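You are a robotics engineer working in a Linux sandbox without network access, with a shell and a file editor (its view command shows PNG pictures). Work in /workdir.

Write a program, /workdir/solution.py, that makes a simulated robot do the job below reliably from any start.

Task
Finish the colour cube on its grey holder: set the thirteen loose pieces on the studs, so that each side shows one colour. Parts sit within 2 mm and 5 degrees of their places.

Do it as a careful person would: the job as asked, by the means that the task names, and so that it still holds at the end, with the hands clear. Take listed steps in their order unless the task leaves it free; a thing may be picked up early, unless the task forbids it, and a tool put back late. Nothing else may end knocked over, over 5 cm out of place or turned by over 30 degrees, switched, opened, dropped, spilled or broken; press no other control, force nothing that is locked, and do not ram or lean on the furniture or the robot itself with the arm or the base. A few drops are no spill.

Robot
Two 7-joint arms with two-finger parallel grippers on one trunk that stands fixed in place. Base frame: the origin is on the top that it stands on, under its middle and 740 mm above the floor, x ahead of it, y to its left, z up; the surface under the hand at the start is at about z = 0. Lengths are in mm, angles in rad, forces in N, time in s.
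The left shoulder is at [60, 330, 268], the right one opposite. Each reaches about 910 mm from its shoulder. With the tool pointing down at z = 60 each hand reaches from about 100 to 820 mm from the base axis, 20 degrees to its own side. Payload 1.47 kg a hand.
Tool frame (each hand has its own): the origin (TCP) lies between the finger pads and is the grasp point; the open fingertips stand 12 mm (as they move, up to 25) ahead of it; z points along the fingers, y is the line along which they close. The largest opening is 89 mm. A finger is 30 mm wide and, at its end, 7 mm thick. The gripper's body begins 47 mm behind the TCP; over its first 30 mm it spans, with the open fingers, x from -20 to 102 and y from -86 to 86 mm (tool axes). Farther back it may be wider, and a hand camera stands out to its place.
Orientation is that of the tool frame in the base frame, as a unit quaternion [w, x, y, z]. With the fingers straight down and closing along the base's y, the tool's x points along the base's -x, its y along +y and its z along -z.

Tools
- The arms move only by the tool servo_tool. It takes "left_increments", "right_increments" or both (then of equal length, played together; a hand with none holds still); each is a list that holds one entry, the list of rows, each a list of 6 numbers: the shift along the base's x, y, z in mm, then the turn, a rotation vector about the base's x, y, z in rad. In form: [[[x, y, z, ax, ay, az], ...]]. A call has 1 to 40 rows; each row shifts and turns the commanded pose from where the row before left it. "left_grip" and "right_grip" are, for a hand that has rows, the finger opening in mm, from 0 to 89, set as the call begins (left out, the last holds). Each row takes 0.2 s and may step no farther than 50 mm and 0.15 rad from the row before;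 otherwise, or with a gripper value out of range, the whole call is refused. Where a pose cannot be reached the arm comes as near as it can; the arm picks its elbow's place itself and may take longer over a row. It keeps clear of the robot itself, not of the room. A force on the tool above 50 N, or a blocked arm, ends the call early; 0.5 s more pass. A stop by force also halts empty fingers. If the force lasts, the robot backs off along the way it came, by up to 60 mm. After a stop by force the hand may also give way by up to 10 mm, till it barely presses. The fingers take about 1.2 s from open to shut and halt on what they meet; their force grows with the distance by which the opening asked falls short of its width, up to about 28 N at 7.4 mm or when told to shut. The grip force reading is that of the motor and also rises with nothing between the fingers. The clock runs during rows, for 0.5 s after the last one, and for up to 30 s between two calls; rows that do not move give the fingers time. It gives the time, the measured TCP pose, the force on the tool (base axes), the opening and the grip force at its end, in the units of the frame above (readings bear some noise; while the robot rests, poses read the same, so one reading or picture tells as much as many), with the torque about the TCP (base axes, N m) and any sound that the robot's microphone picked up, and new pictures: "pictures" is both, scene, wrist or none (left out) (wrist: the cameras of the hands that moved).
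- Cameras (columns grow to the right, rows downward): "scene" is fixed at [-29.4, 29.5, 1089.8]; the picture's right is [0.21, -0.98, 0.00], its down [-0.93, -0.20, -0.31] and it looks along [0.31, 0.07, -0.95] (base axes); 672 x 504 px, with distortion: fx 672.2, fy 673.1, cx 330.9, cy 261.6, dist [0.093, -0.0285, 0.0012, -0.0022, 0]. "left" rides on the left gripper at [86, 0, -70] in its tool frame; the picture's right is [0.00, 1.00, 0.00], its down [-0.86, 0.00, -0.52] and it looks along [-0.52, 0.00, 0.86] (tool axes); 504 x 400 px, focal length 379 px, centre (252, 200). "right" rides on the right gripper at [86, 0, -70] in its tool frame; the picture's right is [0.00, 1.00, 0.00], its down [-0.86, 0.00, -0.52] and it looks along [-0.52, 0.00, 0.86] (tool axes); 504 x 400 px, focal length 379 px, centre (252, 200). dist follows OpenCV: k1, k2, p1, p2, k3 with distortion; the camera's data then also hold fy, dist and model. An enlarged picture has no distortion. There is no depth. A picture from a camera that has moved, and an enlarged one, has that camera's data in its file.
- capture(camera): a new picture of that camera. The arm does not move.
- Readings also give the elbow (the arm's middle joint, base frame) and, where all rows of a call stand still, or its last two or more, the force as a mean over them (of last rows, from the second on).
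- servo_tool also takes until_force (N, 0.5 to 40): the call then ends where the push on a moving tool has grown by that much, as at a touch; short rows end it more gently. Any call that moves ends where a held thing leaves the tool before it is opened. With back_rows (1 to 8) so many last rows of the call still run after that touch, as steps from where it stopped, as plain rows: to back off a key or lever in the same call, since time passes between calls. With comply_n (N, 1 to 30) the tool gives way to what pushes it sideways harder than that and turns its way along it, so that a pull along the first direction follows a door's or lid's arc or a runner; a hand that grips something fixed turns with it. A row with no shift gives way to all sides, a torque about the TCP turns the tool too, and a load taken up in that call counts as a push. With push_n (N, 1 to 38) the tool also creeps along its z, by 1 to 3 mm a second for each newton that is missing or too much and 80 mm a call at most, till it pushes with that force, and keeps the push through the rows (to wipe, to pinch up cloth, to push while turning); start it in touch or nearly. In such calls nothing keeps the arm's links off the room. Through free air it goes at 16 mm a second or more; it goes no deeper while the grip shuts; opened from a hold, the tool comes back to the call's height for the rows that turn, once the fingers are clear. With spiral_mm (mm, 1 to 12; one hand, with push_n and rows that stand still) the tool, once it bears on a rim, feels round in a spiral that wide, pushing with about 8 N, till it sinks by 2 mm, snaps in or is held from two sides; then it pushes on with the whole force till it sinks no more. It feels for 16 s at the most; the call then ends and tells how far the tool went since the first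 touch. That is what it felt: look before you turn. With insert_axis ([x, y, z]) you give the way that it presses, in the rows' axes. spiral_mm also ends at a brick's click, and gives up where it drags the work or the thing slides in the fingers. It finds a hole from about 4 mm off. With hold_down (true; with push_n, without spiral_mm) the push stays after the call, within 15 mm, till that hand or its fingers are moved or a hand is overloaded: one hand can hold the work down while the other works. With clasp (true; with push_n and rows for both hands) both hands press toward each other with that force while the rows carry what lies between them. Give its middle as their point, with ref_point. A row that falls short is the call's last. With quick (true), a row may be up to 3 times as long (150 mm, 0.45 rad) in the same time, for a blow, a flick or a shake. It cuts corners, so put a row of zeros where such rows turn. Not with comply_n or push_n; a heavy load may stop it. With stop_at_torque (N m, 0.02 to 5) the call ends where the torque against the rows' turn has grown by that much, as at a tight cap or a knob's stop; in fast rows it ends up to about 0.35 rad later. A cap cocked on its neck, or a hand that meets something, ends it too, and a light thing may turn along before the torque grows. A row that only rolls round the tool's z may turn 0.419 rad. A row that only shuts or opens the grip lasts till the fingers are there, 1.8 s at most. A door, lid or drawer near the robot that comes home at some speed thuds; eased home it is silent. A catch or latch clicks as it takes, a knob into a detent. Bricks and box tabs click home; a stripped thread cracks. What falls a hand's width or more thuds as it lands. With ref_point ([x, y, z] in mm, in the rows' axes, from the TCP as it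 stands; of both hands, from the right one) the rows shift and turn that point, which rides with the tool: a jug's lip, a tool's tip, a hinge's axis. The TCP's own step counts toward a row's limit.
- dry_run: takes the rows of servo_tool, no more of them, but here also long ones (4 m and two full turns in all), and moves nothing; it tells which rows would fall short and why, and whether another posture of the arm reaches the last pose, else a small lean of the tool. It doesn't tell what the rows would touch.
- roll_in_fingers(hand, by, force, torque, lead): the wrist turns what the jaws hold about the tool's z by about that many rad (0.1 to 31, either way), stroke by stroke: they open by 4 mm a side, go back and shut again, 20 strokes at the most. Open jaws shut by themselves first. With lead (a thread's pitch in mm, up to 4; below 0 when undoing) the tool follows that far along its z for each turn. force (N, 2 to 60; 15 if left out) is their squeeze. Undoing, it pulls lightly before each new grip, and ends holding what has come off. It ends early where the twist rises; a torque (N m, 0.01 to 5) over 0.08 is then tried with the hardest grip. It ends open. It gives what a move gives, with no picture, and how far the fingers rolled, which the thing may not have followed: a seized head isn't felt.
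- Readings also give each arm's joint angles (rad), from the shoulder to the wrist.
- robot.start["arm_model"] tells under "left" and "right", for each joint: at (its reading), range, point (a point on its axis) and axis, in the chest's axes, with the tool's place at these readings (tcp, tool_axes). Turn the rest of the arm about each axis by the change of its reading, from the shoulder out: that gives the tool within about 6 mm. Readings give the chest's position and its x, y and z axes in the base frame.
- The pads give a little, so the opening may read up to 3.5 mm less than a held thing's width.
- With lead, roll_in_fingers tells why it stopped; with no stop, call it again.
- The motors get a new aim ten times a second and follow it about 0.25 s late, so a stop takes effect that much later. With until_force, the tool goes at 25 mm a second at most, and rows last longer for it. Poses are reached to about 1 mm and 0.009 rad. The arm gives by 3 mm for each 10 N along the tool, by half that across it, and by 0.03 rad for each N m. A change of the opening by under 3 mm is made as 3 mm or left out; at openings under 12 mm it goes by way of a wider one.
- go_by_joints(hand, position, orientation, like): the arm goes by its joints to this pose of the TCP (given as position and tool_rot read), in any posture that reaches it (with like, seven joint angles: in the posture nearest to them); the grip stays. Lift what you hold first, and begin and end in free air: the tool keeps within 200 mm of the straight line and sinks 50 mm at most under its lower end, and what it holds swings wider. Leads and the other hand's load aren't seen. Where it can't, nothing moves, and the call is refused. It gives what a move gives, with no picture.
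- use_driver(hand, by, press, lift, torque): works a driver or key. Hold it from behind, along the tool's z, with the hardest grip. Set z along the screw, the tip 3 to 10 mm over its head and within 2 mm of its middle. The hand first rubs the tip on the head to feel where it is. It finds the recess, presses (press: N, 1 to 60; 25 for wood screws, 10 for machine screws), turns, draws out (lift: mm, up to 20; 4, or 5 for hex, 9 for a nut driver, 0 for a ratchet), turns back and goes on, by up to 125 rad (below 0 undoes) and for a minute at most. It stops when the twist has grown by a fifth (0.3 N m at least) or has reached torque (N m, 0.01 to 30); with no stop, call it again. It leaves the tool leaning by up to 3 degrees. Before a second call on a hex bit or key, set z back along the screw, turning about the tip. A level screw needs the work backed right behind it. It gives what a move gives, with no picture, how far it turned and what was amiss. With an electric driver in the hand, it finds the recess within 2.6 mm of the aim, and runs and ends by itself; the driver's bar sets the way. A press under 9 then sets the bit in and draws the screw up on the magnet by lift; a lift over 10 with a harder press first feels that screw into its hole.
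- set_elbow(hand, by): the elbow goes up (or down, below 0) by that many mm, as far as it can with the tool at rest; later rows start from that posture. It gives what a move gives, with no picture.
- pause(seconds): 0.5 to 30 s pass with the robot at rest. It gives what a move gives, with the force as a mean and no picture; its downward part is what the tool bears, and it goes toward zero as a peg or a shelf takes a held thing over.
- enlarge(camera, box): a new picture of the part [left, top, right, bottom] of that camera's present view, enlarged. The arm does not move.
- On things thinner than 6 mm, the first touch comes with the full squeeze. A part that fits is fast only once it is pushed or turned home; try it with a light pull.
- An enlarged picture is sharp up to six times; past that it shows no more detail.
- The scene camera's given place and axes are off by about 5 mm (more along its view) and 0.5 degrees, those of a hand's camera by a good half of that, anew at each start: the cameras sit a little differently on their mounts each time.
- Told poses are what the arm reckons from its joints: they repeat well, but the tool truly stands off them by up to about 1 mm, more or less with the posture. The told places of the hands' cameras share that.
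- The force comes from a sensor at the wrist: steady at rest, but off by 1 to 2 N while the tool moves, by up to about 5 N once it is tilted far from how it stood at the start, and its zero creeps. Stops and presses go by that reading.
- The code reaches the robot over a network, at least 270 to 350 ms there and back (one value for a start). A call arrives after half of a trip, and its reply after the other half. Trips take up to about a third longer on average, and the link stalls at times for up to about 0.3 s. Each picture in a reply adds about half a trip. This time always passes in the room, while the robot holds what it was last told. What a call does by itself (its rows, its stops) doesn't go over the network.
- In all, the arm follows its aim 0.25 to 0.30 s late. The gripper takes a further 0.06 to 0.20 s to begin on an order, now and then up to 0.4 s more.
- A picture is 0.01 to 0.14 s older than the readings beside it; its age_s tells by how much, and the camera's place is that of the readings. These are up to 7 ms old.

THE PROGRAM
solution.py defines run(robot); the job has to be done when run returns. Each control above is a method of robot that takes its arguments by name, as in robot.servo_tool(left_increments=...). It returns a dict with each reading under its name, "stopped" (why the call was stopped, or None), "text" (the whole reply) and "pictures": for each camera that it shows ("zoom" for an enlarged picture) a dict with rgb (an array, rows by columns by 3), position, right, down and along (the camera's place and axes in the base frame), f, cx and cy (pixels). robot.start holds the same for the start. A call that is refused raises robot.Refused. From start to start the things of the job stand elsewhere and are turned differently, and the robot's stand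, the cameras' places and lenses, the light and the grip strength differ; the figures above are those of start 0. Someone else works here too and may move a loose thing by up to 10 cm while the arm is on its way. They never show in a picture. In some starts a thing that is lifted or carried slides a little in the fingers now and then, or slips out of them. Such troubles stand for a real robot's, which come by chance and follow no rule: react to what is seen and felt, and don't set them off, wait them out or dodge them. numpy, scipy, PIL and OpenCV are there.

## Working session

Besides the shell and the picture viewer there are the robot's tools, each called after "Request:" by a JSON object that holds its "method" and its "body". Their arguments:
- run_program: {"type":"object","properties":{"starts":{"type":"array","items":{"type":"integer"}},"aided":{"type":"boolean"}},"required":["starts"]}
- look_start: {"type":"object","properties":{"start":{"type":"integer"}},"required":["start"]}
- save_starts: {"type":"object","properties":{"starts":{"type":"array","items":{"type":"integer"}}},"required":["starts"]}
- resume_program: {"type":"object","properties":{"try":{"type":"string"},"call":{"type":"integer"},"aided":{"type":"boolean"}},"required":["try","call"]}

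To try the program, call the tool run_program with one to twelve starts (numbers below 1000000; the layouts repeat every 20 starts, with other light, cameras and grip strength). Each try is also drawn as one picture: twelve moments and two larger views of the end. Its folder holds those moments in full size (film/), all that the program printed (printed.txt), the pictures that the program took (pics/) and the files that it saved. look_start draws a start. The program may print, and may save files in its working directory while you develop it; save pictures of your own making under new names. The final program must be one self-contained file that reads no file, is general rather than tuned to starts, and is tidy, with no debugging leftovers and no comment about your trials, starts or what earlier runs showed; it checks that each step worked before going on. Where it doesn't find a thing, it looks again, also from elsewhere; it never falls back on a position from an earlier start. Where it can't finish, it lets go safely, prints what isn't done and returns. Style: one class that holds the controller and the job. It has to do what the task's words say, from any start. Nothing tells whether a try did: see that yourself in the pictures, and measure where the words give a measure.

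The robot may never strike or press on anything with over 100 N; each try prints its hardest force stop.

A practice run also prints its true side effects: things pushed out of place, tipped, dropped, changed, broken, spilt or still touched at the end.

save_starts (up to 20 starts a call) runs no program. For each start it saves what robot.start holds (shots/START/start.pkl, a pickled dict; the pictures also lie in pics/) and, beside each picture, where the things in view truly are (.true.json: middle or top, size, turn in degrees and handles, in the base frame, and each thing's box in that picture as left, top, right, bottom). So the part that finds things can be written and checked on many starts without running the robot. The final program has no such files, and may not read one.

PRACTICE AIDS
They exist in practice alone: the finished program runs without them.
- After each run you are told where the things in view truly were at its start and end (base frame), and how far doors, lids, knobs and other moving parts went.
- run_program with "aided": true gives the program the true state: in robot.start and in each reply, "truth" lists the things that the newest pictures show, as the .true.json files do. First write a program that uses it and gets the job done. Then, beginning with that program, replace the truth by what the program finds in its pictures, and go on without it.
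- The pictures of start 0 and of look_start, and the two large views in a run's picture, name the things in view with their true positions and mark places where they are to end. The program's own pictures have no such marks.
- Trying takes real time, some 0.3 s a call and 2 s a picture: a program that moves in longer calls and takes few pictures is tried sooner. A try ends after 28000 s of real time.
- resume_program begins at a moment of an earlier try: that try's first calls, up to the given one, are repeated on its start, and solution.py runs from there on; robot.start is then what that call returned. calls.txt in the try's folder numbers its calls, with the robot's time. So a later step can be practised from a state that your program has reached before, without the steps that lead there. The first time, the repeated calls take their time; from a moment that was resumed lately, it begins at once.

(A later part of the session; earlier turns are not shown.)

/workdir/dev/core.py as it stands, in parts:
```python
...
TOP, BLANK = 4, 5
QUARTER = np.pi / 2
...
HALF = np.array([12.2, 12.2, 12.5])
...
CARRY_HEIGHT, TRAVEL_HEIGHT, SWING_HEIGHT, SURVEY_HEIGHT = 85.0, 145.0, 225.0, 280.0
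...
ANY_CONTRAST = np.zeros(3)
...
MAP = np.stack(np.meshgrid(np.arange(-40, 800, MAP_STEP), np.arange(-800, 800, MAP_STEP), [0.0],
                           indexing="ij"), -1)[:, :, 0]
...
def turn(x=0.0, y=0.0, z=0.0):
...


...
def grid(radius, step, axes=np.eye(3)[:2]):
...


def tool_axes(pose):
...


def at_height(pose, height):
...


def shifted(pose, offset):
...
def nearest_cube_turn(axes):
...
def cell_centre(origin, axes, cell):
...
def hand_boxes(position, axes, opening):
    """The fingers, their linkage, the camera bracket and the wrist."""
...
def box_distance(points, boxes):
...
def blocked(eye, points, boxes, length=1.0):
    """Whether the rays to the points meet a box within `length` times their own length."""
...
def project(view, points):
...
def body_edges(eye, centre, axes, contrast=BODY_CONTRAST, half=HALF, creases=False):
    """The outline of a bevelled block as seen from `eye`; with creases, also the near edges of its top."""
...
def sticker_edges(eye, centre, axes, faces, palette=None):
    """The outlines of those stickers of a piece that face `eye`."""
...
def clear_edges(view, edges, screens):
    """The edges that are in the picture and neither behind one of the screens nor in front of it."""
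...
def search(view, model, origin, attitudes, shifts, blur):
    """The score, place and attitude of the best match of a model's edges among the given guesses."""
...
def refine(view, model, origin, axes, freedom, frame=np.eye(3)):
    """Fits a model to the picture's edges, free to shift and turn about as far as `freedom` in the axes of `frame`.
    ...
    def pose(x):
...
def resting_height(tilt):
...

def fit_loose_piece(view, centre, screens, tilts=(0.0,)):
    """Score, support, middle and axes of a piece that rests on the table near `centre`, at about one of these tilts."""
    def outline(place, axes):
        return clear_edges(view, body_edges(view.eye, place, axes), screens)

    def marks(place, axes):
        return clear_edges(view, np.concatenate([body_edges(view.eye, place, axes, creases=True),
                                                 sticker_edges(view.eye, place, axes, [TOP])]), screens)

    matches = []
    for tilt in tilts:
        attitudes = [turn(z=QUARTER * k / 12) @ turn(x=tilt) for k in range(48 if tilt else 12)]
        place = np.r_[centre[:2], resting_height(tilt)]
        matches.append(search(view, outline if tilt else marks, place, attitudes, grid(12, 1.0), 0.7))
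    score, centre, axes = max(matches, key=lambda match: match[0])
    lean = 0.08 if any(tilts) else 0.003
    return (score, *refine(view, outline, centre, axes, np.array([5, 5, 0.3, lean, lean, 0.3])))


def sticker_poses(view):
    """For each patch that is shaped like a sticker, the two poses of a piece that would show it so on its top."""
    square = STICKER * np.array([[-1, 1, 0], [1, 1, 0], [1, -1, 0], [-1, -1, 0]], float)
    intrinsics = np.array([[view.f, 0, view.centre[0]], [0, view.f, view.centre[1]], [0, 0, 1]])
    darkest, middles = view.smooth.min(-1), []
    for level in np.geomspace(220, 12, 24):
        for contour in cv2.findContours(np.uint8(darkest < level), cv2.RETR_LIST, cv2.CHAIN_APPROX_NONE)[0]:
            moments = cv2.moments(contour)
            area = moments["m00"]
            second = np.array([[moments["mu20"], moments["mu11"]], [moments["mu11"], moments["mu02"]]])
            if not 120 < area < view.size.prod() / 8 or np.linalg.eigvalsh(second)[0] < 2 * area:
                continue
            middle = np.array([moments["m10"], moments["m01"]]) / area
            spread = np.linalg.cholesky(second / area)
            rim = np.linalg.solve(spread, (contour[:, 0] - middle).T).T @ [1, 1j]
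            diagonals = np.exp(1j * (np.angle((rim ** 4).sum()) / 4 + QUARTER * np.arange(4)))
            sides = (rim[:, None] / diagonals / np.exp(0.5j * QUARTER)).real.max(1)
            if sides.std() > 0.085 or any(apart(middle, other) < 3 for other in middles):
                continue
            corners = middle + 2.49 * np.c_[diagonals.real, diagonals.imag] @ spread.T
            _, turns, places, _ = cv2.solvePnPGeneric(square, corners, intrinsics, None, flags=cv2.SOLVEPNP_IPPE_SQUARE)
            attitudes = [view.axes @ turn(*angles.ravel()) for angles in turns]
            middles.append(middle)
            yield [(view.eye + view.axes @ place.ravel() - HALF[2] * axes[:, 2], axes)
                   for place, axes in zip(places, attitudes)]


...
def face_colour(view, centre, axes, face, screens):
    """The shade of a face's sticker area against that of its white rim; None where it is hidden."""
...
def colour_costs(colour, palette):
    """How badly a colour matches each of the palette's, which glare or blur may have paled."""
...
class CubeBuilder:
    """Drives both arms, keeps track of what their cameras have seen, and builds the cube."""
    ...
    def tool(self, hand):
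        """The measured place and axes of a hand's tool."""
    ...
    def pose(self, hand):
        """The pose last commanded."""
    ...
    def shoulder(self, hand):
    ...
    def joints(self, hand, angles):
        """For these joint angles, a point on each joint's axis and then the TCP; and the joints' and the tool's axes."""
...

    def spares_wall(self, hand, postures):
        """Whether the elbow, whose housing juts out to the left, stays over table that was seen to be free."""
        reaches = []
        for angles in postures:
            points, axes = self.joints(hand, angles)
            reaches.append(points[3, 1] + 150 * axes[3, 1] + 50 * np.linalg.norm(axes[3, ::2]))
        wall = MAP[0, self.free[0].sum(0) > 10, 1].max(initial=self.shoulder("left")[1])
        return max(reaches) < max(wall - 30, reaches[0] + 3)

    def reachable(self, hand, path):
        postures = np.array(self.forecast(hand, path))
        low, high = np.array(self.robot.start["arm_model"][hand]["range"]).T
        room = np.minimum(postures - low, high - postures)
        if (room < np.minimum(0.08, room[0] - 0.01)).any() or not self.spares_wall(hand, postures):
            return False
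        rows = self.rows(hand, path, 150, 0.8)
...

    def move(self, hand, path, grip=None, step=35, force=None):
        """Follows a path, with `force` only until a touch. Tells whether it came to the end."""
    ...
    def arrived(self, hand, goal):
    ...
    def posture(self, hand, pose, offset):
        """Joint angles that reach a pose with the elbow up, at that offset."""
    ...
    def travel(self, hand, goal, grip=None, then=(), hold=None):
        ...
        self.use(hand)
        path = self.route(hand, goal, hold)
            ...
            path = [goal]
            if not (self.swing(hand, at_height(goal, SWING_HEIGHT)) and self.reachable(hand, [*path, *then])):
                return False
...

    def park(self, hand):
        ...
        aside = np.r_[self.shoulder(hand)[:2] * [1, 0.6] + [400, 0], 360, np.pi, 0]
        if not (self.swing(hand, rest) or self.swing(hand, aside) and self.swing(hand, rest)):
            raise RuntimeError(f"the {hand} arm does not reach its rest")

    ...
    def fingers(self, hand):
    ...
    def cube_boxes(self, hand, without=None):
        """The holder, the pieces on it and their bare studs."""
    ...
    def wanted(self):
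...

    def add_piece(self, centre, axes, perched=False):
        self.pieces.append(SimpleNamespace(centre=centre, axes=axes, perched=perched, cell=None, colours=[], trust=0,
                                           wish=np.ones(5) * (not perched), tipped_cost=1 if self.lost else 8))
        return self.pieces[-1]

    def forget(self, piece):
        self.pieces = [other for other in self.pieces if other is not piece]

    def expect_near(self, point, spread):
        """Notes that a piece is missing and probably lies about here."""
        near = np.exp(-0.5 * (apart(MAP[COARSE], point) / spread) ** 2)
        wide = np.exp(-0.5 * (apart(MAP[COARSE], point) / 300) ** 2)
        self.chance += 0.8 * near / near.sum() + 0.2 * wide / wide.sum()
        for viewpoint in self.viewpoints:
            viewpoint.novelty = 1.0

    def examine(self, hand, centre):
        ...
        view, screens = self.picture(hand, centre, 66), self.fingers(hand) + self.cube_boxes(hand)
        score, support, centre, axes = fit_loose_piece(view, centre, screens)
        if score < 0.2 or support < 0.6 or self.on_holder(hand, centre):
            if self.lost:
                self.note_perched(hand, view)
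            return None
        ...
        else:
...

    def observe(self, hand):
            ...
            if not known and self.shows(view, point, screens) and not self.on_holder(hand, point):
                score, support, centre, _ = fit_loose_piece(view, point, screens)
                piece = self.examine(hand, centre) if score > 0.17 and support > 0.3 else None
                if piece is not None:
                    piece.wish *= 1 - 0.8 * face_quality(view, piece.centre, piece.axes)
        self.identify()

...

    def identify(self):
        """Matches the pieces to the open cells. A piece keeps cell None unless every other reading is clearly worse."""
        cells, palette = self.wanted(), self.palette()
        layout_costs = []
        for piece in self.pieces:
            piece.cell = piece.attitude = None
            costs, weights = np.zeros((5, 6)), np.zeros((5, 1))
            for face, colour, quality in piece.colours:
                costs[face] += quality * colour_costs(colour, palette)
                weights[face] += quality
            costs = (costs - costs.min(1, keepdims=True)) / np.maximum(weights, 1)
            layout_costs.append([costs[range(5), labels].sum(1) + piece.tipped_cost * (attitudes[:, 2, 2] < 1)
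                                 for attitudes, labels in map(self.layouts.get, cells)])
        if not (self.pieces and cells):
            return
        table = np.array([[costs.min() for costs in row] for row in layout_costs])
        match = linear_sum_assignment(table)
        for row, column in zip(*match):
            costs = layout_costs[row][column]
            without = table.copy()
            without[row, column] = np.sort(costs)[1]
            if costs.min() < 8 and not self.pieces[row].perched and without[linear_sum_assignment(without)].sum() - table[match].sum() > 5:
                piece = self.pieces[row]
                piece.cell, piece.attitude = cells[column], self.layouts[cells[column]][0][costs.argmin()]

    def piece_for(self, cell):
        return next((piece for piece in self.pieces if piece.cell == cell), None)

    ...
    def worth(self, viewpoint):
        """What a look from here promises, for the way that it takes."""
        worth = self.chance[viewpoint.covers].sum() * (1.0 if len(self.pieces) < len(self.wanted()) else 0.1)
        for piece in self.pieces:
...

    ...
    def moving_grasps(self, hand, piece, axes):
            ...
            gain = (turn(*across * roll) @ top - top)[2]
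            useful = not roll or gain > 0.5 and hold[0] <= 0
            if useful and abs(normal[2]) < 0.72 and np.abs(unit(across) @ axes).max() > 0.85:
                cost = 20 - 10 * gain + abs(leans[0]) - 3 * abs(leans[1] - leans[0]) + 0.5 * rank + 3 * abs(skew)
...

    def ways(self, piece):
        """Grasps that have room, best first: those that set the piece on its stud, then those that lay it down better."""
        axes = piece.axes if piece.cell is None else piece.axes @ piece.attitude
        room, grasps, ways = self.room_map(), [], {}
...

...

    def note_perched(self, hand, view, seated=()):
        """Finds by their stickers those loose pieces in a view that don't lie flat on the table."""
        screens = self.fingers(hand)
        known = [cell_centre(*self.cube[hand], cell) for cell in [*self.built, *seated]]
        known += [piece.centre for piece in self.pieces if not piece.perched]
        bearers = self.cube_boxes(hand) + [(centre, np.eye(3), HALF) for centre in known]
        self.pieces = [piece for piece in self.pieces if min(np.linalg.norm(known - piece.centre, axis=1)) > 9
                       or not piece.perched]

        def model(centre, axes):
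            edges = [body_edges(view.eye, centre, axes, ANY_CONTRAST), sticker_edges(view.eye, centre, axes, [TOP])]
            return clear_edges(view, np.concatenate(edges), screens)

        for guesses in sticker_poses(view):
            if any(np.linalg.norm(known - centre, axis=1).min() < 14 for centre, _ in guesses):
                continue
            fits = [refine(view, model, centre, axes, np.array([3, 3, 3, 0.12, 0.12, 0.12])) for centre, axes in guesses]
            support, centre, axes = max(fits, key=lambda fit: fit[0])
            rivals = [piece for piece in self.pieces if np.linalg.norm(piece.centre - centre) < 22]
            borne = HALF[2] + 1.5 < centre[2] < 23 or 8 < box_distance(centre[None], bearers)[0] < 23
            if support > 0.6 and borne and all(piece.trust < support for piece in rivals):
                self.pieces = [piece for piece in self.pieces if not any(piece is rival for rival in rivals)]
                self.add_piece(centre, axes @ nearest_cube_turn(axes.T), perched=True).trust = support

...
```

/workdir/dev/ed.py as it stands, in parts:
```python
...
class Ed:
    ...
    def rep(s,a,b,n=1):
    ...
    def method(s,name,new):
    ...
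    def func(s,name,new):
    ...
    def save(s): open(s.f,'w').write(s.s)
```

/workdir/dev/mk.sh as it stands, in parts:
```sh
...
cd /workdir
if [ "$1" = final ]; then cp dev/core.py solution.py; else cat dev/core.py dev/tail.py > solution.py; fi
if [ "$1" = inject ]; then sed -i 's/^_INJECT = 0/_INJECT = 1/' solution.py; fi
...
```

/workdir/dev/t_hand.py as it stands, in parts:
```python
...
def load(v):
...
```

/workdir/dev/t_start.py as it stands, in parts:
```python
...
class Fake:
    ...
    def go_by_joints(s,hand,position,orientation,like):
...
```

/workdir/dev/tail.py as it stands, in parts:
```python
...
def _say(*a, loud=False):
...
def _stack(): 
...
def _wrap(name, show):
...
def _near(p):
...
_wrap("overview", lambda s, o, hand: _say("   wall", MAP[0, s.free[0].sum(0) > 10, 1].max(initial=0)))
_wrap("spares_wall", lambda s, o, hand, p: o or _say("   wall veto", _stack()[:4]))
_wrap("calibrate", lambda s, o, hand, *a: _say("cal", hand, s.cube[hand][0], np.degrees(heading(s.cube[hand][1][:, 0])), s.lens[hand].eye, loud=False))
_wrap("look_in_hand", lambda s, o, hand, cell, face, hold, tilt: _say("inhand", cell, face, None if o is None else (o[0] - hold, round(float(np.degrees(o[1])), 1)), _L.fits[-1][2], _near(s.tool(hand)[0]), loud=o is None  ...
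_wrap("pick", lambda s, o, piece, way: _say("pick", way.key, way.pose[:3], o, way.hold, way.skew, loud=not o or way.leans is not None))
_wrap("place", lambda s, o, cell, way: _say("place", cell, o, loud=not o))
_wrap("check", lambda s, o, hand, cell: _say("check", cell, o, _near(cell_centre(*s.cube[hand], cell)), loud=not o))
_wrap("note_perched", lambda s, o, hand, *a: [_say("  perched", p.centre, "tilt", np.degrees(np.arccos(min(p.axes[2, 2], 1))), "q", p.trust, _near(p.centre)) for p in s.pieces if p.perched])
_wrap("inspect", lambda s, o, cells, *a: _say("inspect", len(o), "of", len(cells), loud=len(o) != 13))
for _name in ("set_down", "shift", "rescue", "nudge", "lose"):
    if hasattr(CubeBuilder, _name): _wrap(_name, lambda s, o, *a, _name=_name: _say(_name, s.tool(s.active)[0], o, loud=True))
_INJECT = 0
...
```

View /workdir/view/a.png

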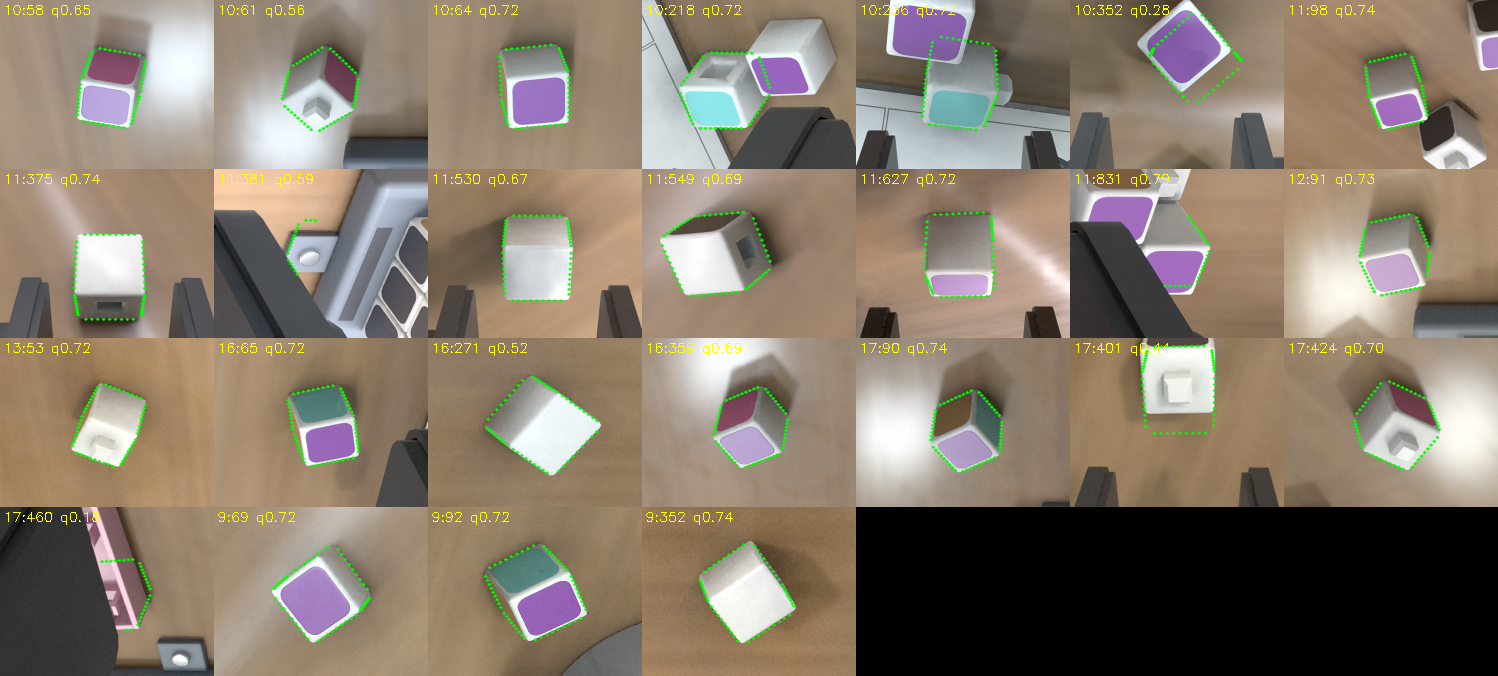

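```bash
cd /workdir && python3 - <<'E'
import sys; sys.path.insert(0,'dev')
from ed import Ed
e=Ed()
e.func("fit_loose_piece",'''
def fit_loose_piece(view, centre, screens, tilts=(0.0,)):
    """Support, score, middle and axes of a piece that rests on the table near `centre`, at about one of these tilts."""
    def outline(place, axes):
        return clear_edges(view, body_edges(view.eye, place, axes), screens)

    def marks(place, axes):
        return clear_edges(view, np.concatenate([body_edges(view.eye, place, axes, creases=True),
                                                 sticker_edges(view.eye, place, axes, [TOP])]), screens)

    fits = []
    for tilt, model in [(tilt, outline) for tilt in tilts] if any(tilts) else [(0.0, marks), (0.0, outline)]:
        attitudes = [turn(z=QUARTER * k / 12) @ turn(x=tilt) for k in range(48 if tilt else 12)]
        score, place, axes = search(view, model, np.r_[centre[:2], resting_height(tilt)], attitudes, grid(12, 1.0), 0.7)
        lean = 0.08 if tilt else 0.003
        support, place, axes = refine(view, outline, place, axes, np.array([5, 5, 0.3, lean, lean, 0.3]))
        fits.append((support * min(1, len(outline(place, axes)) / 36), score, place, axes))
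        if not 0.3 < fits[-1][0] < 0.8 and not tilt:
            break
    return max(fits, key=lambda fit: fit[0])
''')
e.rep("""        score, support, centre, axes = fit_loose_piece(view, centre, screens)
        if score < 0.2""","""        support, score, centre, axes = fit_loose_piece(view, centre, screens)
        if self.lost and 0.15 < support < 0.75:
            tilted = fit_loose_piece(view, centre, screens, (0.3, 0.52, 0.72))
            if tilted[0] > 0.9:
                self.add_perched(*tilted[2:], trust=2)
                return None
        if score < 0.2""")
e.rep("score, support, centre, _ = fit_loose_piece(view, point, screens)","support, score, centre, _ = fit_loose_piece(view, point, screens)")
e.rep("if score > 0.17 and support > 0.3 else None","if score > 0.17 and support > (0.15 if self.lost else 0.3) else None")
e.method("add_piece",'''
    def add_piece(self, centre, axes, perched=False):
        self.pieces.append(SimpleNamespace(centre=centre, axes=axes, perched=perched, trust=0, colours=[],
                                           wish=np.ones(5) * (not perched), tipped_cost=1 if self.lost else 8,
                                           cell=None, attitude=np.eye(3), studded=False))
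        return self.pieces[-1]

    def add_perched(self, centre, axes, trust):
        """Notes a piece that doesn't lie flat on the table. One that is tilted down there is taken to rest on its stud."""
        rivals = [piece for piece in self.pieces if np.linalg.norm(piece.centre - centre) < 20]
        if all(piece.trust <= trust for piece in rivals):
            for piece in rivals:
                self.forget(piece)
            axes = axes @ nearest_cube_turn(axes.T) @ turn(x=np.pi * (centre[2] < 23))
            self.add_piece(centre, axes, perched=True).trust = trust
''')
e.method("identify",'''
    def identify(self):
        """Matches the pieces to the open cells. A piece keeps cell None unless every other reading is clearly worse."""
        cells, palette = self.wanted(), self.palette()
        layout_costs = []
        for piece in self.pieces:
            piece.cell = None
            costs, weights = np.zeros((5, 6)), np.zeros((5, 1))
            for face, colour, quality in piece.colours:
                costs[face] += quality * colour_costs(colour, palette)
                weights[face] += quality
            costs = (costs - costs.min(1, keepdims=True)) / np.maximum(weights, 1)
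            layout_costs.append([costs[range(5), labels].sum(1) + piece.tipped_cost * (attitudes[:, 2, 2] < 1)
                                 for attitudes, labels in map(self.layouts.get, cells)])
        if not (self.pieces and cells):
            return
        table = np.array([[costs.min() for costs in row] for row in layout_costs])
        match = linear_sum_assignment(table)
        for row, column in zip(*match):
            piece, cell, costs = self.pieces[row], cells[column], layout_costs[row][column]
            piece.attitude, piece.studded = self.layouts[cell][0][costs.argmin()], cell[2] == 1
            without = table.copy()
            without[row, column] = np.sort(costs)[1]
            margin = without[linear_sum_assignment(without)].sum() - table[match].sum()
            if costs.min() < 8 and margin > 5 and not piece.perched:
                piece.cell = cell
''')
e.rep("axes = piece.axes if piece.cell is None else piece.axes @ piece.attitude","axes = piece.axes @ piece.attitude")
e.rep("""            useful = not roll or gain > 0.5 and hold[0] <= 0
""","""            useful = gain > 0.5 and hold[0] <= 0 if roll else not (piece.studded and abs(across @ top) > 0.6)
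""")
e.rep("(1.0 if len(self.pieces) < len(self.wanted()) else 0.1)","(1.0 if len(self.pieces) < len(self.wanted()) else 0.03)")
e.method("note_perched",'''
    def note_perched(self, hand, view, seated=()):
        """Finds by their stickers the loose pieces that lie on the cube or its holder."""
        origin, axes = self.cube[hand]
        screens, bearers = self.fingers(hand), self.cube_boxes(hand)
        known = [(cell_centre(origin, axes, cell), axes, HALF) for cell in [*self.built, *seated]]
        self.pieces = [piece for piece in self.pieces if box_distance(piece.centre[None], known)[0] > 0]
        known += [(piece.centre, piece.axes, HALF) for piece in self.pieces if not piece.perched]

        def model(centre, attitude):
            edges = [body_edges(view.eye, centre, attitude, ANY_CONTRAST),
                     sticker_edges(view.eye, centre, attitude, [TOP])]
            return clear_edges(view, np.concatenate(edges), screens)

        for sticker, attitudes in sticker_poses(view):
            if blocked(view.eye, sticker[None], known, 1.07)[0] or box_distance(sticker[None], bearers)[0] > 45:
                continue
            fits = [refine(view, model, sticker - HALF[2] * attitude[:, 2], attitude, np.repeat([3, 0.12], 3))
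                    for attitude in attitudes]
            support, centre, attitude = max(fits, key=lambda fit: fit[0])
            if support > 0.6 and centre[2] > HALF[2] + 1.5 and 2 < box_distance(centre[None], bearers)[0] < 23:
                self.add_perched(centre, attitude, support)
''')
e.rep('''"""For each patch that is shaped like a sticker, the two poses of a piece that would show it so on its top."""''',
'''"""For each patch that is shaped like a sticker, its middle and the two attitudes in which it would look so."""''')
e.rep("""            attitudes = [view.axes @ turn(*angles.ravel()) for angles in turns]
            middles.append(middle)
            yield [(view.eye + view.axes @ place.ravel() - HALF[2] * axes[:, 2], axes)
                   for place, axes in zip(places, attitudes)]
""","""            middles.append(middle)
            yield view.eye + view.axes @ places[0].ravel(), [view.axes @ turn(*angles.ravel()) for angles in turns]
""")
# wall slack
e.method("spares_wall",'''
    def overhang(self, hand, postures):
        """How far the elbow, whose housing juts out to the left, goes beyond the table that was seen to be free."""
        reaches = []
        for angles in postures:
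            points, axes = self.joints(hand, angles)
            reaches.append(points[3, 1] + 150 * axes[3, 1] + 50 * np.linalg.norm(axes[3, ::2]))
        wall = MAP[0, self.free[0].sum(0) > 10, 1].max(initial=self.shoulder("left")[1])
        return max(0.0, max(reaches) - max(wall - 30, reaches[0] + 3))
''')
e.rep("or not self.spares_wall(hand, postures):","or self.overhang(hand, postures):")
e.method("swing",'''
    def swing(self, hand, goal, slack=0):
        """Goes by the joints to a pose high above the table, into the most upright posture that spares the wall."""
        if self.pose(hand)[2] < SWING_HEIGHT - 5 and not self.move(hand, [at_height(self.pose(hand), SWING_HEIGHT)]):
            self.move(hand, [at_height(shifted(self.pose(hand), [100, 0, 0]), SWING_HEIGHT)])
        x, y, z, w = Rotation.from_matrix(tool_axes(goal)).as_quat().tolist()
        postures = [self.posture(hand, goal, offset) for offset in (0, -50, -95)]
        risks = [self.overhang(hand, np.linspace(self.state[f"{hand}_joint angles"], end, 12)) for end in postures]
        for best in np.argsort(risks, kind="stable")[:2]:
            if risks[best] <= slack:
                with suppress(self.robot.Refused):
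                    self.state = self.robot.go_by_joints(hand=hand, position=goal[:3].tolist(),
                                                         orientation=[w, x, y, z], like=postures[best].tolist())
                    return self.arrived(hand, goal)
        return False
''')
e.rep("if not (self.swing(hand, rest) or self.swing(hand, aside) and self.swing(hand, rest)):","if not (self.swing(hand, rest) or self.swing(hand, aside, 45) and self.swing(hand, rest, 45)):")
e.rep("if not (self.swing(hand, at_height(goal, SWING_HEIGHT)) and self.reachable(hand, [*path, *then])):","""slack = 0 if hold is None else 25
            if not (self.swing(hand, at_height(goal, SWING_HEIGHT), slack) and self.reachable(hand, [*path, *then])):""")
e.save()
t=open('dev/tail.py').read()
t=t.replace("""_wrap("spares_wall", lambda s, o, hand, p: o or _say("   wall veto", _stack()[:4]))""","""_wrap("overhang", lambda s, o, hand, p: o and _say("   overhang", o, _stack()[:4]))""")
t=t.replace("""_wrap("note_perched", lambda s, o, hand, *a: [_say("  perched", p.centre, "tilt", np.degrees(np.arccos(min(p.axes[2, 2], 1))), "q", p.trust, _near(p.centre)) for p in s.pieces if p.perched])""",
"""_wrap("add_perched", lambda s, o, c, axes, trust: _say("  perched", c, "tilt", np.degrees(np.arccos(min(np.abs(axes[2]).max(), 1))), "q", trust, _near(c)))""")
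t=t.replace("""loud=not o or way.leans is not None""","""loud=o is False or o and way.leans is not None""")
t=t.replace("""_say("place", cell, o, loud=not o)""","""_say("place", cell, o)""")
t=t.replace("""for _name in ("set_down", "shift", "rescue", "nudge", "lose"):""","""for _name in ("set_down", "lose"):""").replace("""_say(_name, s.tool(s.active)[0], o, loud=True)""","""_say(_name, s.tool(s.active)[0], o, loud=o is False)""")
open('dev/tail.py','w').write(t)
E
cat > dev/t_perch.py <<'E'
import sys,pickle,time,glob; sys.path.insert(0,'/workdir/dev')
from core import *
from t_hand import load
from multiprocessing import Pool
def job(a):
    d,v=a; view=load(v); me=CubeBuilder.__new__(CubeBuilder); h=v['hand']; me.cube={h:v['cube']}; me.built=v['built']; me.pieces=[]; me.lost=True
    me.fingers=lambda h: hand_boxes(*v['tool'],v['opening'])[:6]; t=time.time()
    me.note_perched(h,view)
    T=[t for t in v['truth'] or [] if 'piece' in t['name']]; out=[]
    for p in me.pieces:
        tt=min(T,key=lambda t:np.linalg.norm(t['centre']-p.centre)) if T else dict(centre=np.zeros(3),tilt=0)
        out.append(f"{np.round(p.centre-v['cube'][0])} q{p.trust:.2f} tilt {np.degrees(np.arccos(abs(p.axes[2,2]))):.0f} err {np.round(p.centre-tt['centre'],1)} {tt['tilt']}")
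    loose=[np.round(t['centre']-v['cube'][0]).tolist() for t in T if t['centre'][2]>20 and min(np.linalg.norm(cell_centre(*v['cube'],c)-t['centre']) for c in v['built'])>7]
    return d,v['n'],out,loose,time.time()-t
J=[]
for d in sorted(glob.glob(sys.argv[1])):
    V,F=pickle.load(open(d+'/views.pkl','rb'))
    J+=[(d[-2:],v) for v in V if 'inspect' in v['who'][:2]][:24]
print(len(J))
for r in Pool(2).map(job,J):
    if r[2] or r[3]: print(*r[:4],round(r[4],1))
E
OMP_NUM_THREADS=1 OPENBLAS_NUM_THREADS=1 python3 dev/t_perch.py 'runs/014_start*'
```

```text
88
11 866 ['[ -1. -26.  80.] q0.83 tilt 1 err [ 0.4  0.2 -0.3] 0'] [[-1.0, -26.0, 80.0]] 0.1
11 869 ['[ -0. -28.  79.] q0.82 tilt 1 err [ 1.  -1.9 -1.3] 0'] [[-1.0, -26.0, 80.0]] 0.1
11 872 ['[  2. -25.  79.] q0.78 tilt 1 err [ 2.8  0.9 -0.7] 0'] [[-1.0, -26.0, 80.0]] 0.1
11 875 ['[  0. -26.  80.] q0.91 tilt 2 err [ 1.5 -0.6  0.2] 0'] [[-1.0, -26.0, 80.0]] 0.1
11 978 ['[-22. -41.  93.] q0.67 tilt 6 err [  3.9 -15.2  13.3] 0'] [] 0.1
12 267 [] [[-25.0, -25.0, 59.0]] 0.4
12 270 [] [[-25.0, -25.0, 59.0]] 0.3
12 273 [] [[-25.0, -25.0, 59.0]] 0.2
12 276 [] [[-25.0, -25.0, 59.0]] 0.2
13 417 ['[ -1.  28. 105.] q0.94 tilt 0 err [-1.1 -0.1  0.2] 0'] [[-0.0, 28.0, 105.0]] 0.1
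13 420 ['[ -1.  28. 106.] q0.87 tilt 0 err [-0.5  0.6  0.7] 0'] [[-0.0, 28.0, 105.0]] 0.1
13 423 ['[  0.  28. 105.] q0.85 tilt 1 err [ 0.4  0.5 -0.5] 0'] [[-0.0, 28.0, 105.0]] 0.1
13 426 [] [[-0.0, 28.0, 105.0]] 0.1
16 168 ['[26. -1. 80.] q0.61 tilt 4 err [ 1.  23.8 20.8] 0'] [[25.0, -24.0, 59.0]] 0.5
16 171 [] [[25.0, -24.0, 59.0]] 0.2
16 174 [] [[25.0, -24.0, 59.0]] 0.1
16 177 [] [[25.0, -24.0, 59.0]] 0.1
17 161 [] [[25.0, 26.0, 84.0]] 0.1
17 164 [] [[25.0, 26.0, 84.0]] 0.3
17 167 [] [[25.0, 26.0, 84.0]] 0.0
17 170 [] [[25.0, 26.0, 84.0]] 0.1
17 190 [] [[25.0, 26.0, 84.0]] 0.1
17 193 [] [[25.0, 26.0, 84.0]] 0.3
17 196 [] [[25.0, 26.0, 84.0]] 0.1
17 199 [] [[25.0, 26.0, 84.0]] 0.1
17 204 [] [[25.0, 26.0, 84.0]] 0.1
17 207 [] [[25.0, 26.0, 84.0]] 0.2
17 210 [] [[25.0, 26.0, 84.0]] 0.1
17 213 [] [[25.0, 26.0, 84.0]] 0.1
17 216 ['[23. 26. 79.] q0.79 tilt 1 err [-1.9 -0.2 -5.1] 0'] [[25.0, 26.0, 84.0]] 0.2
17 219 [] [[25.0, 26.0, 84.0]] 0.2
17 222 [] [[25.0, 26.0, 84.0]] 0.1
17 225 [] [[25.0, 26.0, 84.0]] 0.1
17 230 ['[23. 26. 80.] q0.77 tilt 1 err [-1.4 -0.1 -4.4] 0'] [[25.0, 26.0, 84.0]] 0.1
17 233 [] [[25.0, 26.0, 84.0]] 0.2
17 236 [] [[25.0, 26.0, 84.0]] 0.0
17 239 [] [[25.0, 26.0, 84.0]] 0.1
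17 284 [] [[25.0, 26.0, 84.0]] 0.1
17 287 [] [[25.0, 26.0, 84.0]] 0.2
17 290 [] [[25.0, 26.0, 84.0]] 0.1
17 293 [] [[25.0, 26.0, 84.0]] 0.1
t8 332 ['[23. -0. 79.] q0.80 tilt 1 err [-2.5  0.4 -1.5] 0'] [[25.0, -1.0, 80.0]] 0.1
t8 335 ['[26. -2. 79.] q0.87 tilt 2 err [ 0.8 -1.5 -0.9] 0'] [[25.0, -1.0, 80.0]] 0.1
t8 338 ['[28. -1. 79.] q0.73 tilt 2 err [ 2.9 -0.1 -0.8] 0'] [[25.0, -1.0, 80.0]] 0.1
t8 341 ['[26.  1. 79.] q0.77 tilt 1 err [ 1.3  1.5 -1.4] 0'] [[25.0, -1.0, 80.0]] 0.1
```

```bash
cd /workdir && cat > dev/t_perch2.py <<'E'
import sys,pickle,time,glob; sys.path.insert(0,'/workdir/dev')
from core import *
from t_hand import load
ims=[]
for s,n in eval(sys.argv[2]):
    V,F=pickle.load(open(f'{sys.argv[1]}{s}/views.pkl','rb')); v=[v for v in V if v['n']==n][0]; view=load(v)
    im=np.clip(255*(view.rgb/np.percentile(view.rgb,99.5))**.7,0,255).astype(np.uint8)[...,::-1].copy()
    known=[(cell_centre(*v['cube'],c),v['cube'][1],HALF) for c in v['built']]
    for st,att in sticker_poses(view):
        b=blocked(view.eye,st[None],known,1.07)[0]; p=project(view,st).astype(int)
        cv2.circle(im,tuple(p.tolist()),3,(0,0,255) if b else (0,255,0),-1)
        if not b: cv2.putText(im,str(np.round(st-v['cube'][0]).astype(int)),tuple(p.tolist()),0,.45,(0,255,255),1)
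    cv2.putText(im,f'{s}:{n}',(3,14),0,.5,(0,255,255),1); ims.append(cv2.resize(im,(400,318)))
while len(ims)%4: ims.append(0*ims[0])
cv2.imwrite('view/a.png',np.vstack([np.hstack(ims[k:k+4]) for k in range(0,len(ims),4)]))
E
python3 dev/t_perch2.py runs/014_start '[(17,161),(17,164),(17,167),(17,170),(12,267),(12,270),(12,273),(12,276),(16,168),(16,177),(11,978),(13,426)]'; grep -B12 -A22 "^\[267" runs/014_start12/trace.txt | grep "fit\|DROP\|inspect \|check" | cut -c1-170
```

```text
[266 495]    move/travel/inspect right [418.9, -9.5, 164.8] o 88.7 F [0.2, 0.1, -0.1]  
[267 495]    fit locate_cube q 0.83 [339.1 -10.5   0.5] d [ 0.1 -0.1  0.6] [-0.1  0.1 -0.1]
[269 500]    move/travel/inspect right [337.5, 69.0, 164.8] o 88.7 F [0.6, 0.2, -0.2]  
[270 500]    fit locate_cube q 0.95 [339.2 -10.2   0.2] d [0.2 0.2 0.3] [ 0.  -0.1  0. ]
[272 505]    move/travel/inspect right [258.7, -11.7, 165.0] o 88.7 F [0.0, -0.2, 0.0]  
[273 505]    fit locate_cube q 0.8 [338.7 -10.7  -0.2] d [-0.3 -0.3 -0.1] [-0.  -0.1 -0. ]
[273 505]    fit seated q 0.86 [313.6 -35.6  55.4] d [-0.2  0.2  0.1] [-0.4  0.4  0.6]
[275 515]    move/travel/inspect right [338.3, -90.8, 164.9] o 88.7 F [0.3, 0.0, -0.1]  
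[276 515]    fit locate_cube q 0.75 [338.9 -10.7   0.3] d [-0.1 -0.3  0.3] [ 0.1  0.1 -0. ]
[276 515]    fit seated q 1.0 [314.3 -36.   55.5] d [ 0.2 -0.1 -0.3] [-0.9 -0.3  0.5]
[276 515] inspect 1 of 1
[287 537]    fit look_in_hand q 1.0 [311.7  16.7  94. ] d [ 0.6 -0.3 -1.1] [-0.1 -0.  -0.2]
```

View /workdir/view/a.png

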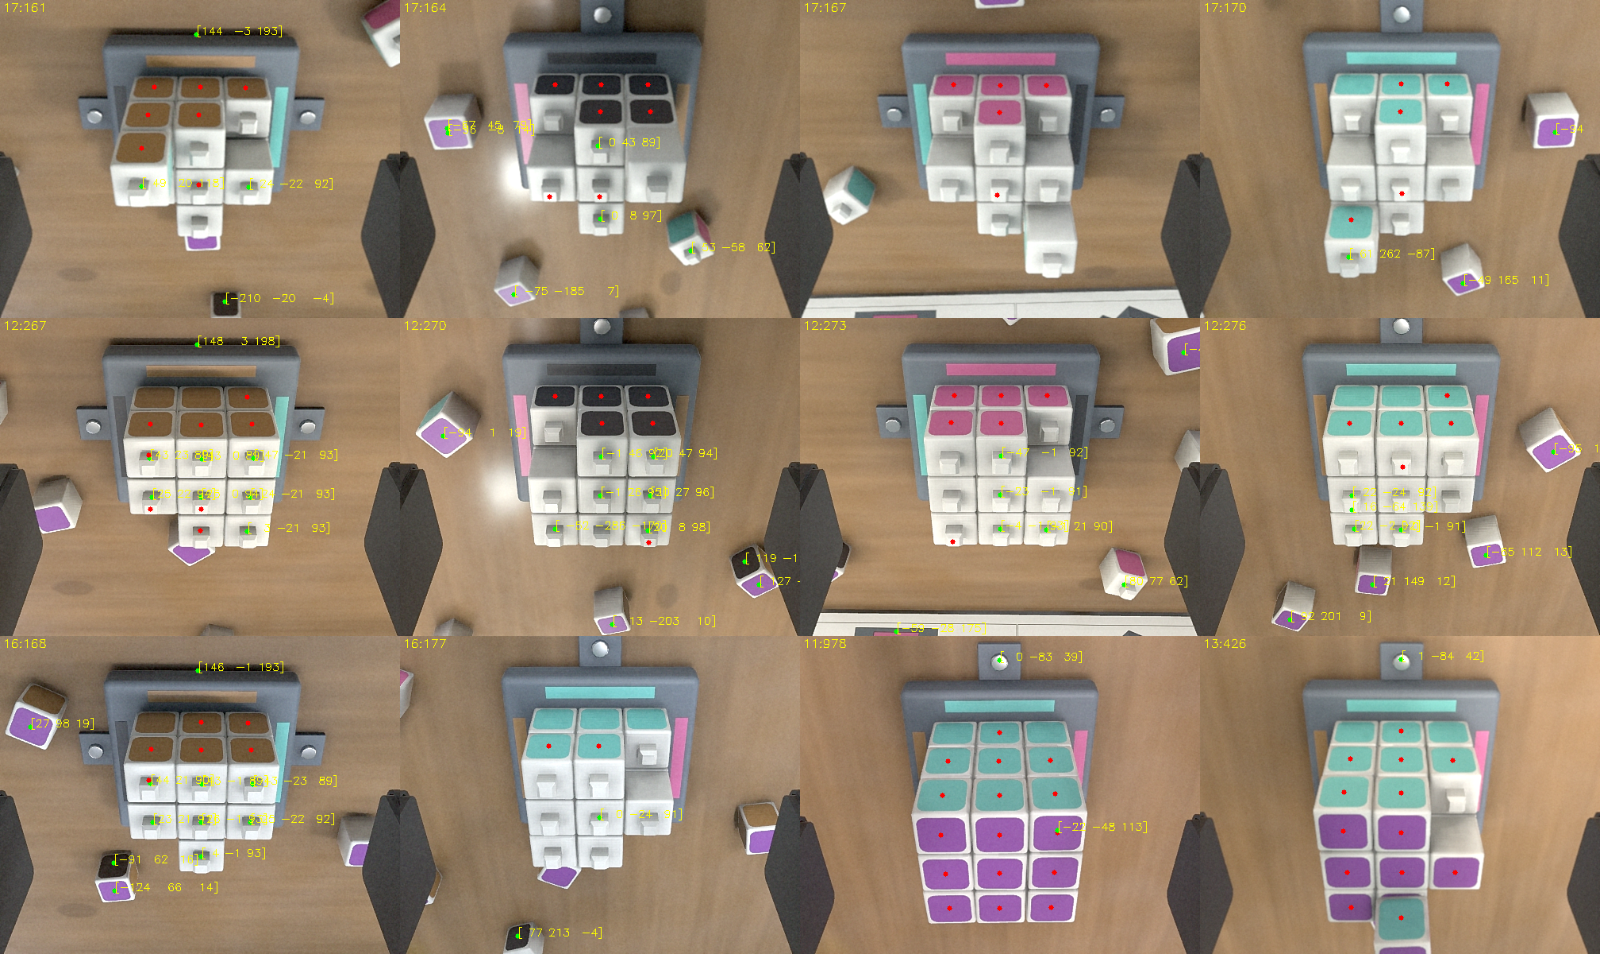

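```bash
cd /workdir && python3 - <<'E'
import sys; sys.path.insert(0,'dev')
from ed import Ed
e=Ed()
e.rep("""            if blocked(view.eye, sticker[None], known, 1.07)[0] or box_distance(sticker[None], bearers)[0] > 45:
""","""            if blocked(view.eye, sticker[None], known, 1.01)[0] or box_distance(sticker[None], bearers)[0] > 45:
""")
e.rep("""            if support > 0.6 and centre[2] > HALF[2] + 1.5 and 2 < box_distance(centre[None], bearers)[0] < 23:
                self.add_perched(centre, attitude, support)
""","""            colour = face_colour(view, centre, attitude, TOP, screens)
            coloured = colour is not None and colour_costs(colour, self.palette()).argmin() != BLANK
            borne = centre[2] > HALF[2] + 1.5 and box_distance(centre[None], bearers)[0] < 23
            if support > 0.7 and coloured and borne and box_distance(centre[None], bearers + known)[0] > 2:
                self.add_perched(centre, attitude, support)
""")
e.save()
t=open('dev/t_perch.py').read()
t=t.replace("t=time.time()\n","t=time.time(); me.palette=lambda: np.array([[-62,-72,10],[-131,9,-6],[-39,-30,-91],[-24,61,48],[-69,20,-102],[0,0,0]])/100\n")
open('dev/t_perch.py','w').write(t)
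E
OMP_NUM_THREADS=1 OPENBLAS_NUM_THREADS=1 python3 dev/t_perch.py 'runs/014_start*' | grep -v "\[\] \[\[25.0, 26" ; grep -n "DROP" runs/014_start{8,11,12,16}/trace.txt | cut -c1-120
```

```text
88
11 866 ['[ -1. -26.  80.] q0.83 tilt 1 err [ 0.4  0.2 -0.3] 0'] [[-1.0, -26.0, 80.0]] 0.1
11 869 ['[ -0. -28.  79.] q0.82 tilt 1 err [ 1.  -1.9 -1.3] 0'] [[-1.0, -26.0, 80.0]] 0.1
11 872 ['[  2. -25.  79.] q0.78 tilt 1 err [ 2.8  0.9 -0.7] 0'] [[-1.0, -26.0, 80.0]] 0.1
11 875 ['[  0. -26.  80.] q0.91 tilt 2 err [ 1.5 -0.6  0.2] 0'] [[-1.0, -26.0, 80.0]] 0.2
12 267 [] [[-25.0, -25.0, 59.0]] 0.4
12 270 [] [[-25.0, -25.0, 59.0]] 0.4
12 273 ['[-24. -25.  54.] q0.85 tilt 1 err [ 0.9 -0.9 -5.1] 0'] [[-25.0, -25.0, 59.0]] 0.3
12 276 ['[-25. -24.  53.] q0.80 tilt 1 err [-0.2  1.  -5.8] 0'] [[-25.0, -25.0, 59.0]] 0.3
13 417 ['[ -1.  28. 105.] q0.94 tilt 0 err [-1.1 -0.1  0.2] 0'] [[-0.0, 28.0, 105.0]] 0.1
13 420 ['[ -1.  28. 106.] q0.87 tilt 0 err [-0.5  0.6  0.7] 0'] [[-0.0, 28.0, 105.0]] 0.1
13 423 ['[  0.  28. 105.] q0.85 tilt 1 err [ 0.4  0.5 -0.5] 0'] [[-0.0, 28.0, 105.0]] 0.2
13 426 [] [[-0.0, 28.0, 105.0]] 0.1
16 168 [] [[25.0, -24.0, 59.0]] 0.6
16 171 [] [[25.0, -24.0, 59.0]] 0.2
16 174 [] [[25.0, -24.0, 59.0]] 0.1
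16 177 [] [[25.0, -24.0, 59.0]] 0.1
17 161 ['[23. 26. 80.] q0.73 tilt 0 err [-1.3 -0.  -4.2] 0'] [[25.0, 26.0, 84.0]] 0.2
17 190 ['[23. 26. 79.] q0.77 tilt 1 err [-1.6 -0.4 -4.7] 0'] [[25.0, 26.0, 84.0]] 0.1
17 204 ['[23. 26. 79.] q0.73 tilt 1 err [-1.3 -0.1 -4.6] 0'] [[25.0, 26.0, 84.0]] 0.2
17 216 ['[23. 26. 79.] q0.79 tilt 1 err [-1.9 -0.2 -5.1] 0'] [[25.0, 26.0, 84.0]] 0.2
17 230 ['[23. 26. 80.] q0.77 tilt 1 err [-1.4 -0.1 -4.4] 0'] [[25.0, 26.0, 84.0]] 0.2
17 284 ['[23. 26. 79.] q0.73 tilt 1 err [-1.4  0.1 -4.8] 0'] [[25.0, 26.0, 84.0]] 0.2
t8 332 ['[24. -0. 80.] q0.82 tilt 1 err [-1.2  0.5 -0.3] 0'] [[25.0, -1.0, 80.0]] 0.2
t8 335 ['[26. -2. 79.] q0.87 tilt 2 err [ 0.8 -1.5 -0.9] 0'] [[25.0, -1.0, 80.0]] 0.1
t8 338 ['[28. -1. 79.] q0.73 tilt 2 err [ 2.9 -0.1 -0.8] 0'] [[25.0, -1.0, 80.0]] 0.1
t8 341 ['[26.  1. 79.] q0.77 tilt 1 err [ 1.3  1.5 -1.4] 0'] [[25.0, -1.0, 80.0]] 0.1
runs/014_start8/trace.txt:186:[171 309] DROP at [ 27.7 -24.6 123.7] built 1
runs/014_start8/trace.txt:325:[289 520] DROP at [ 30.5  -2.4 148.8] built 5
runs/014_start8/trace.txt:421:[359 695] DROP at [-10.6  31.8 148.2] built 6
runs/014_start11/trace.txt:291:[270 448] DROP at [ -1.2  31.9 150. ] built 7
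runs/014_start11/trace.txt:1045:[790 1377] DROP at [  1.8 -31.7 148.7] built 8
runs/014_start12/trace.txt:150:[142 257] DROP at [ 12.7  27.5 123.7] built 0
runs/014_start12/trace.txt:246:[226 413] DROP at [-28.3 -26.6 123.9] built 2
runs/014_start12/trace.txt:377:[334 615] DROP at [ 58.7  -5.8 148.3] built 5
runs/014_start16/trace.txt:143:[135 231] DROP at [ 27.1 -26.7 123.4] built 1
runs/014_start16/trace.txt:218:[196 369] DROP at [  2.6 -69.4 124.1] built 2
runs/014_start16/trace.txt:296:[263 495] DROP at [-14.4   8.6 148.1] built 4
```

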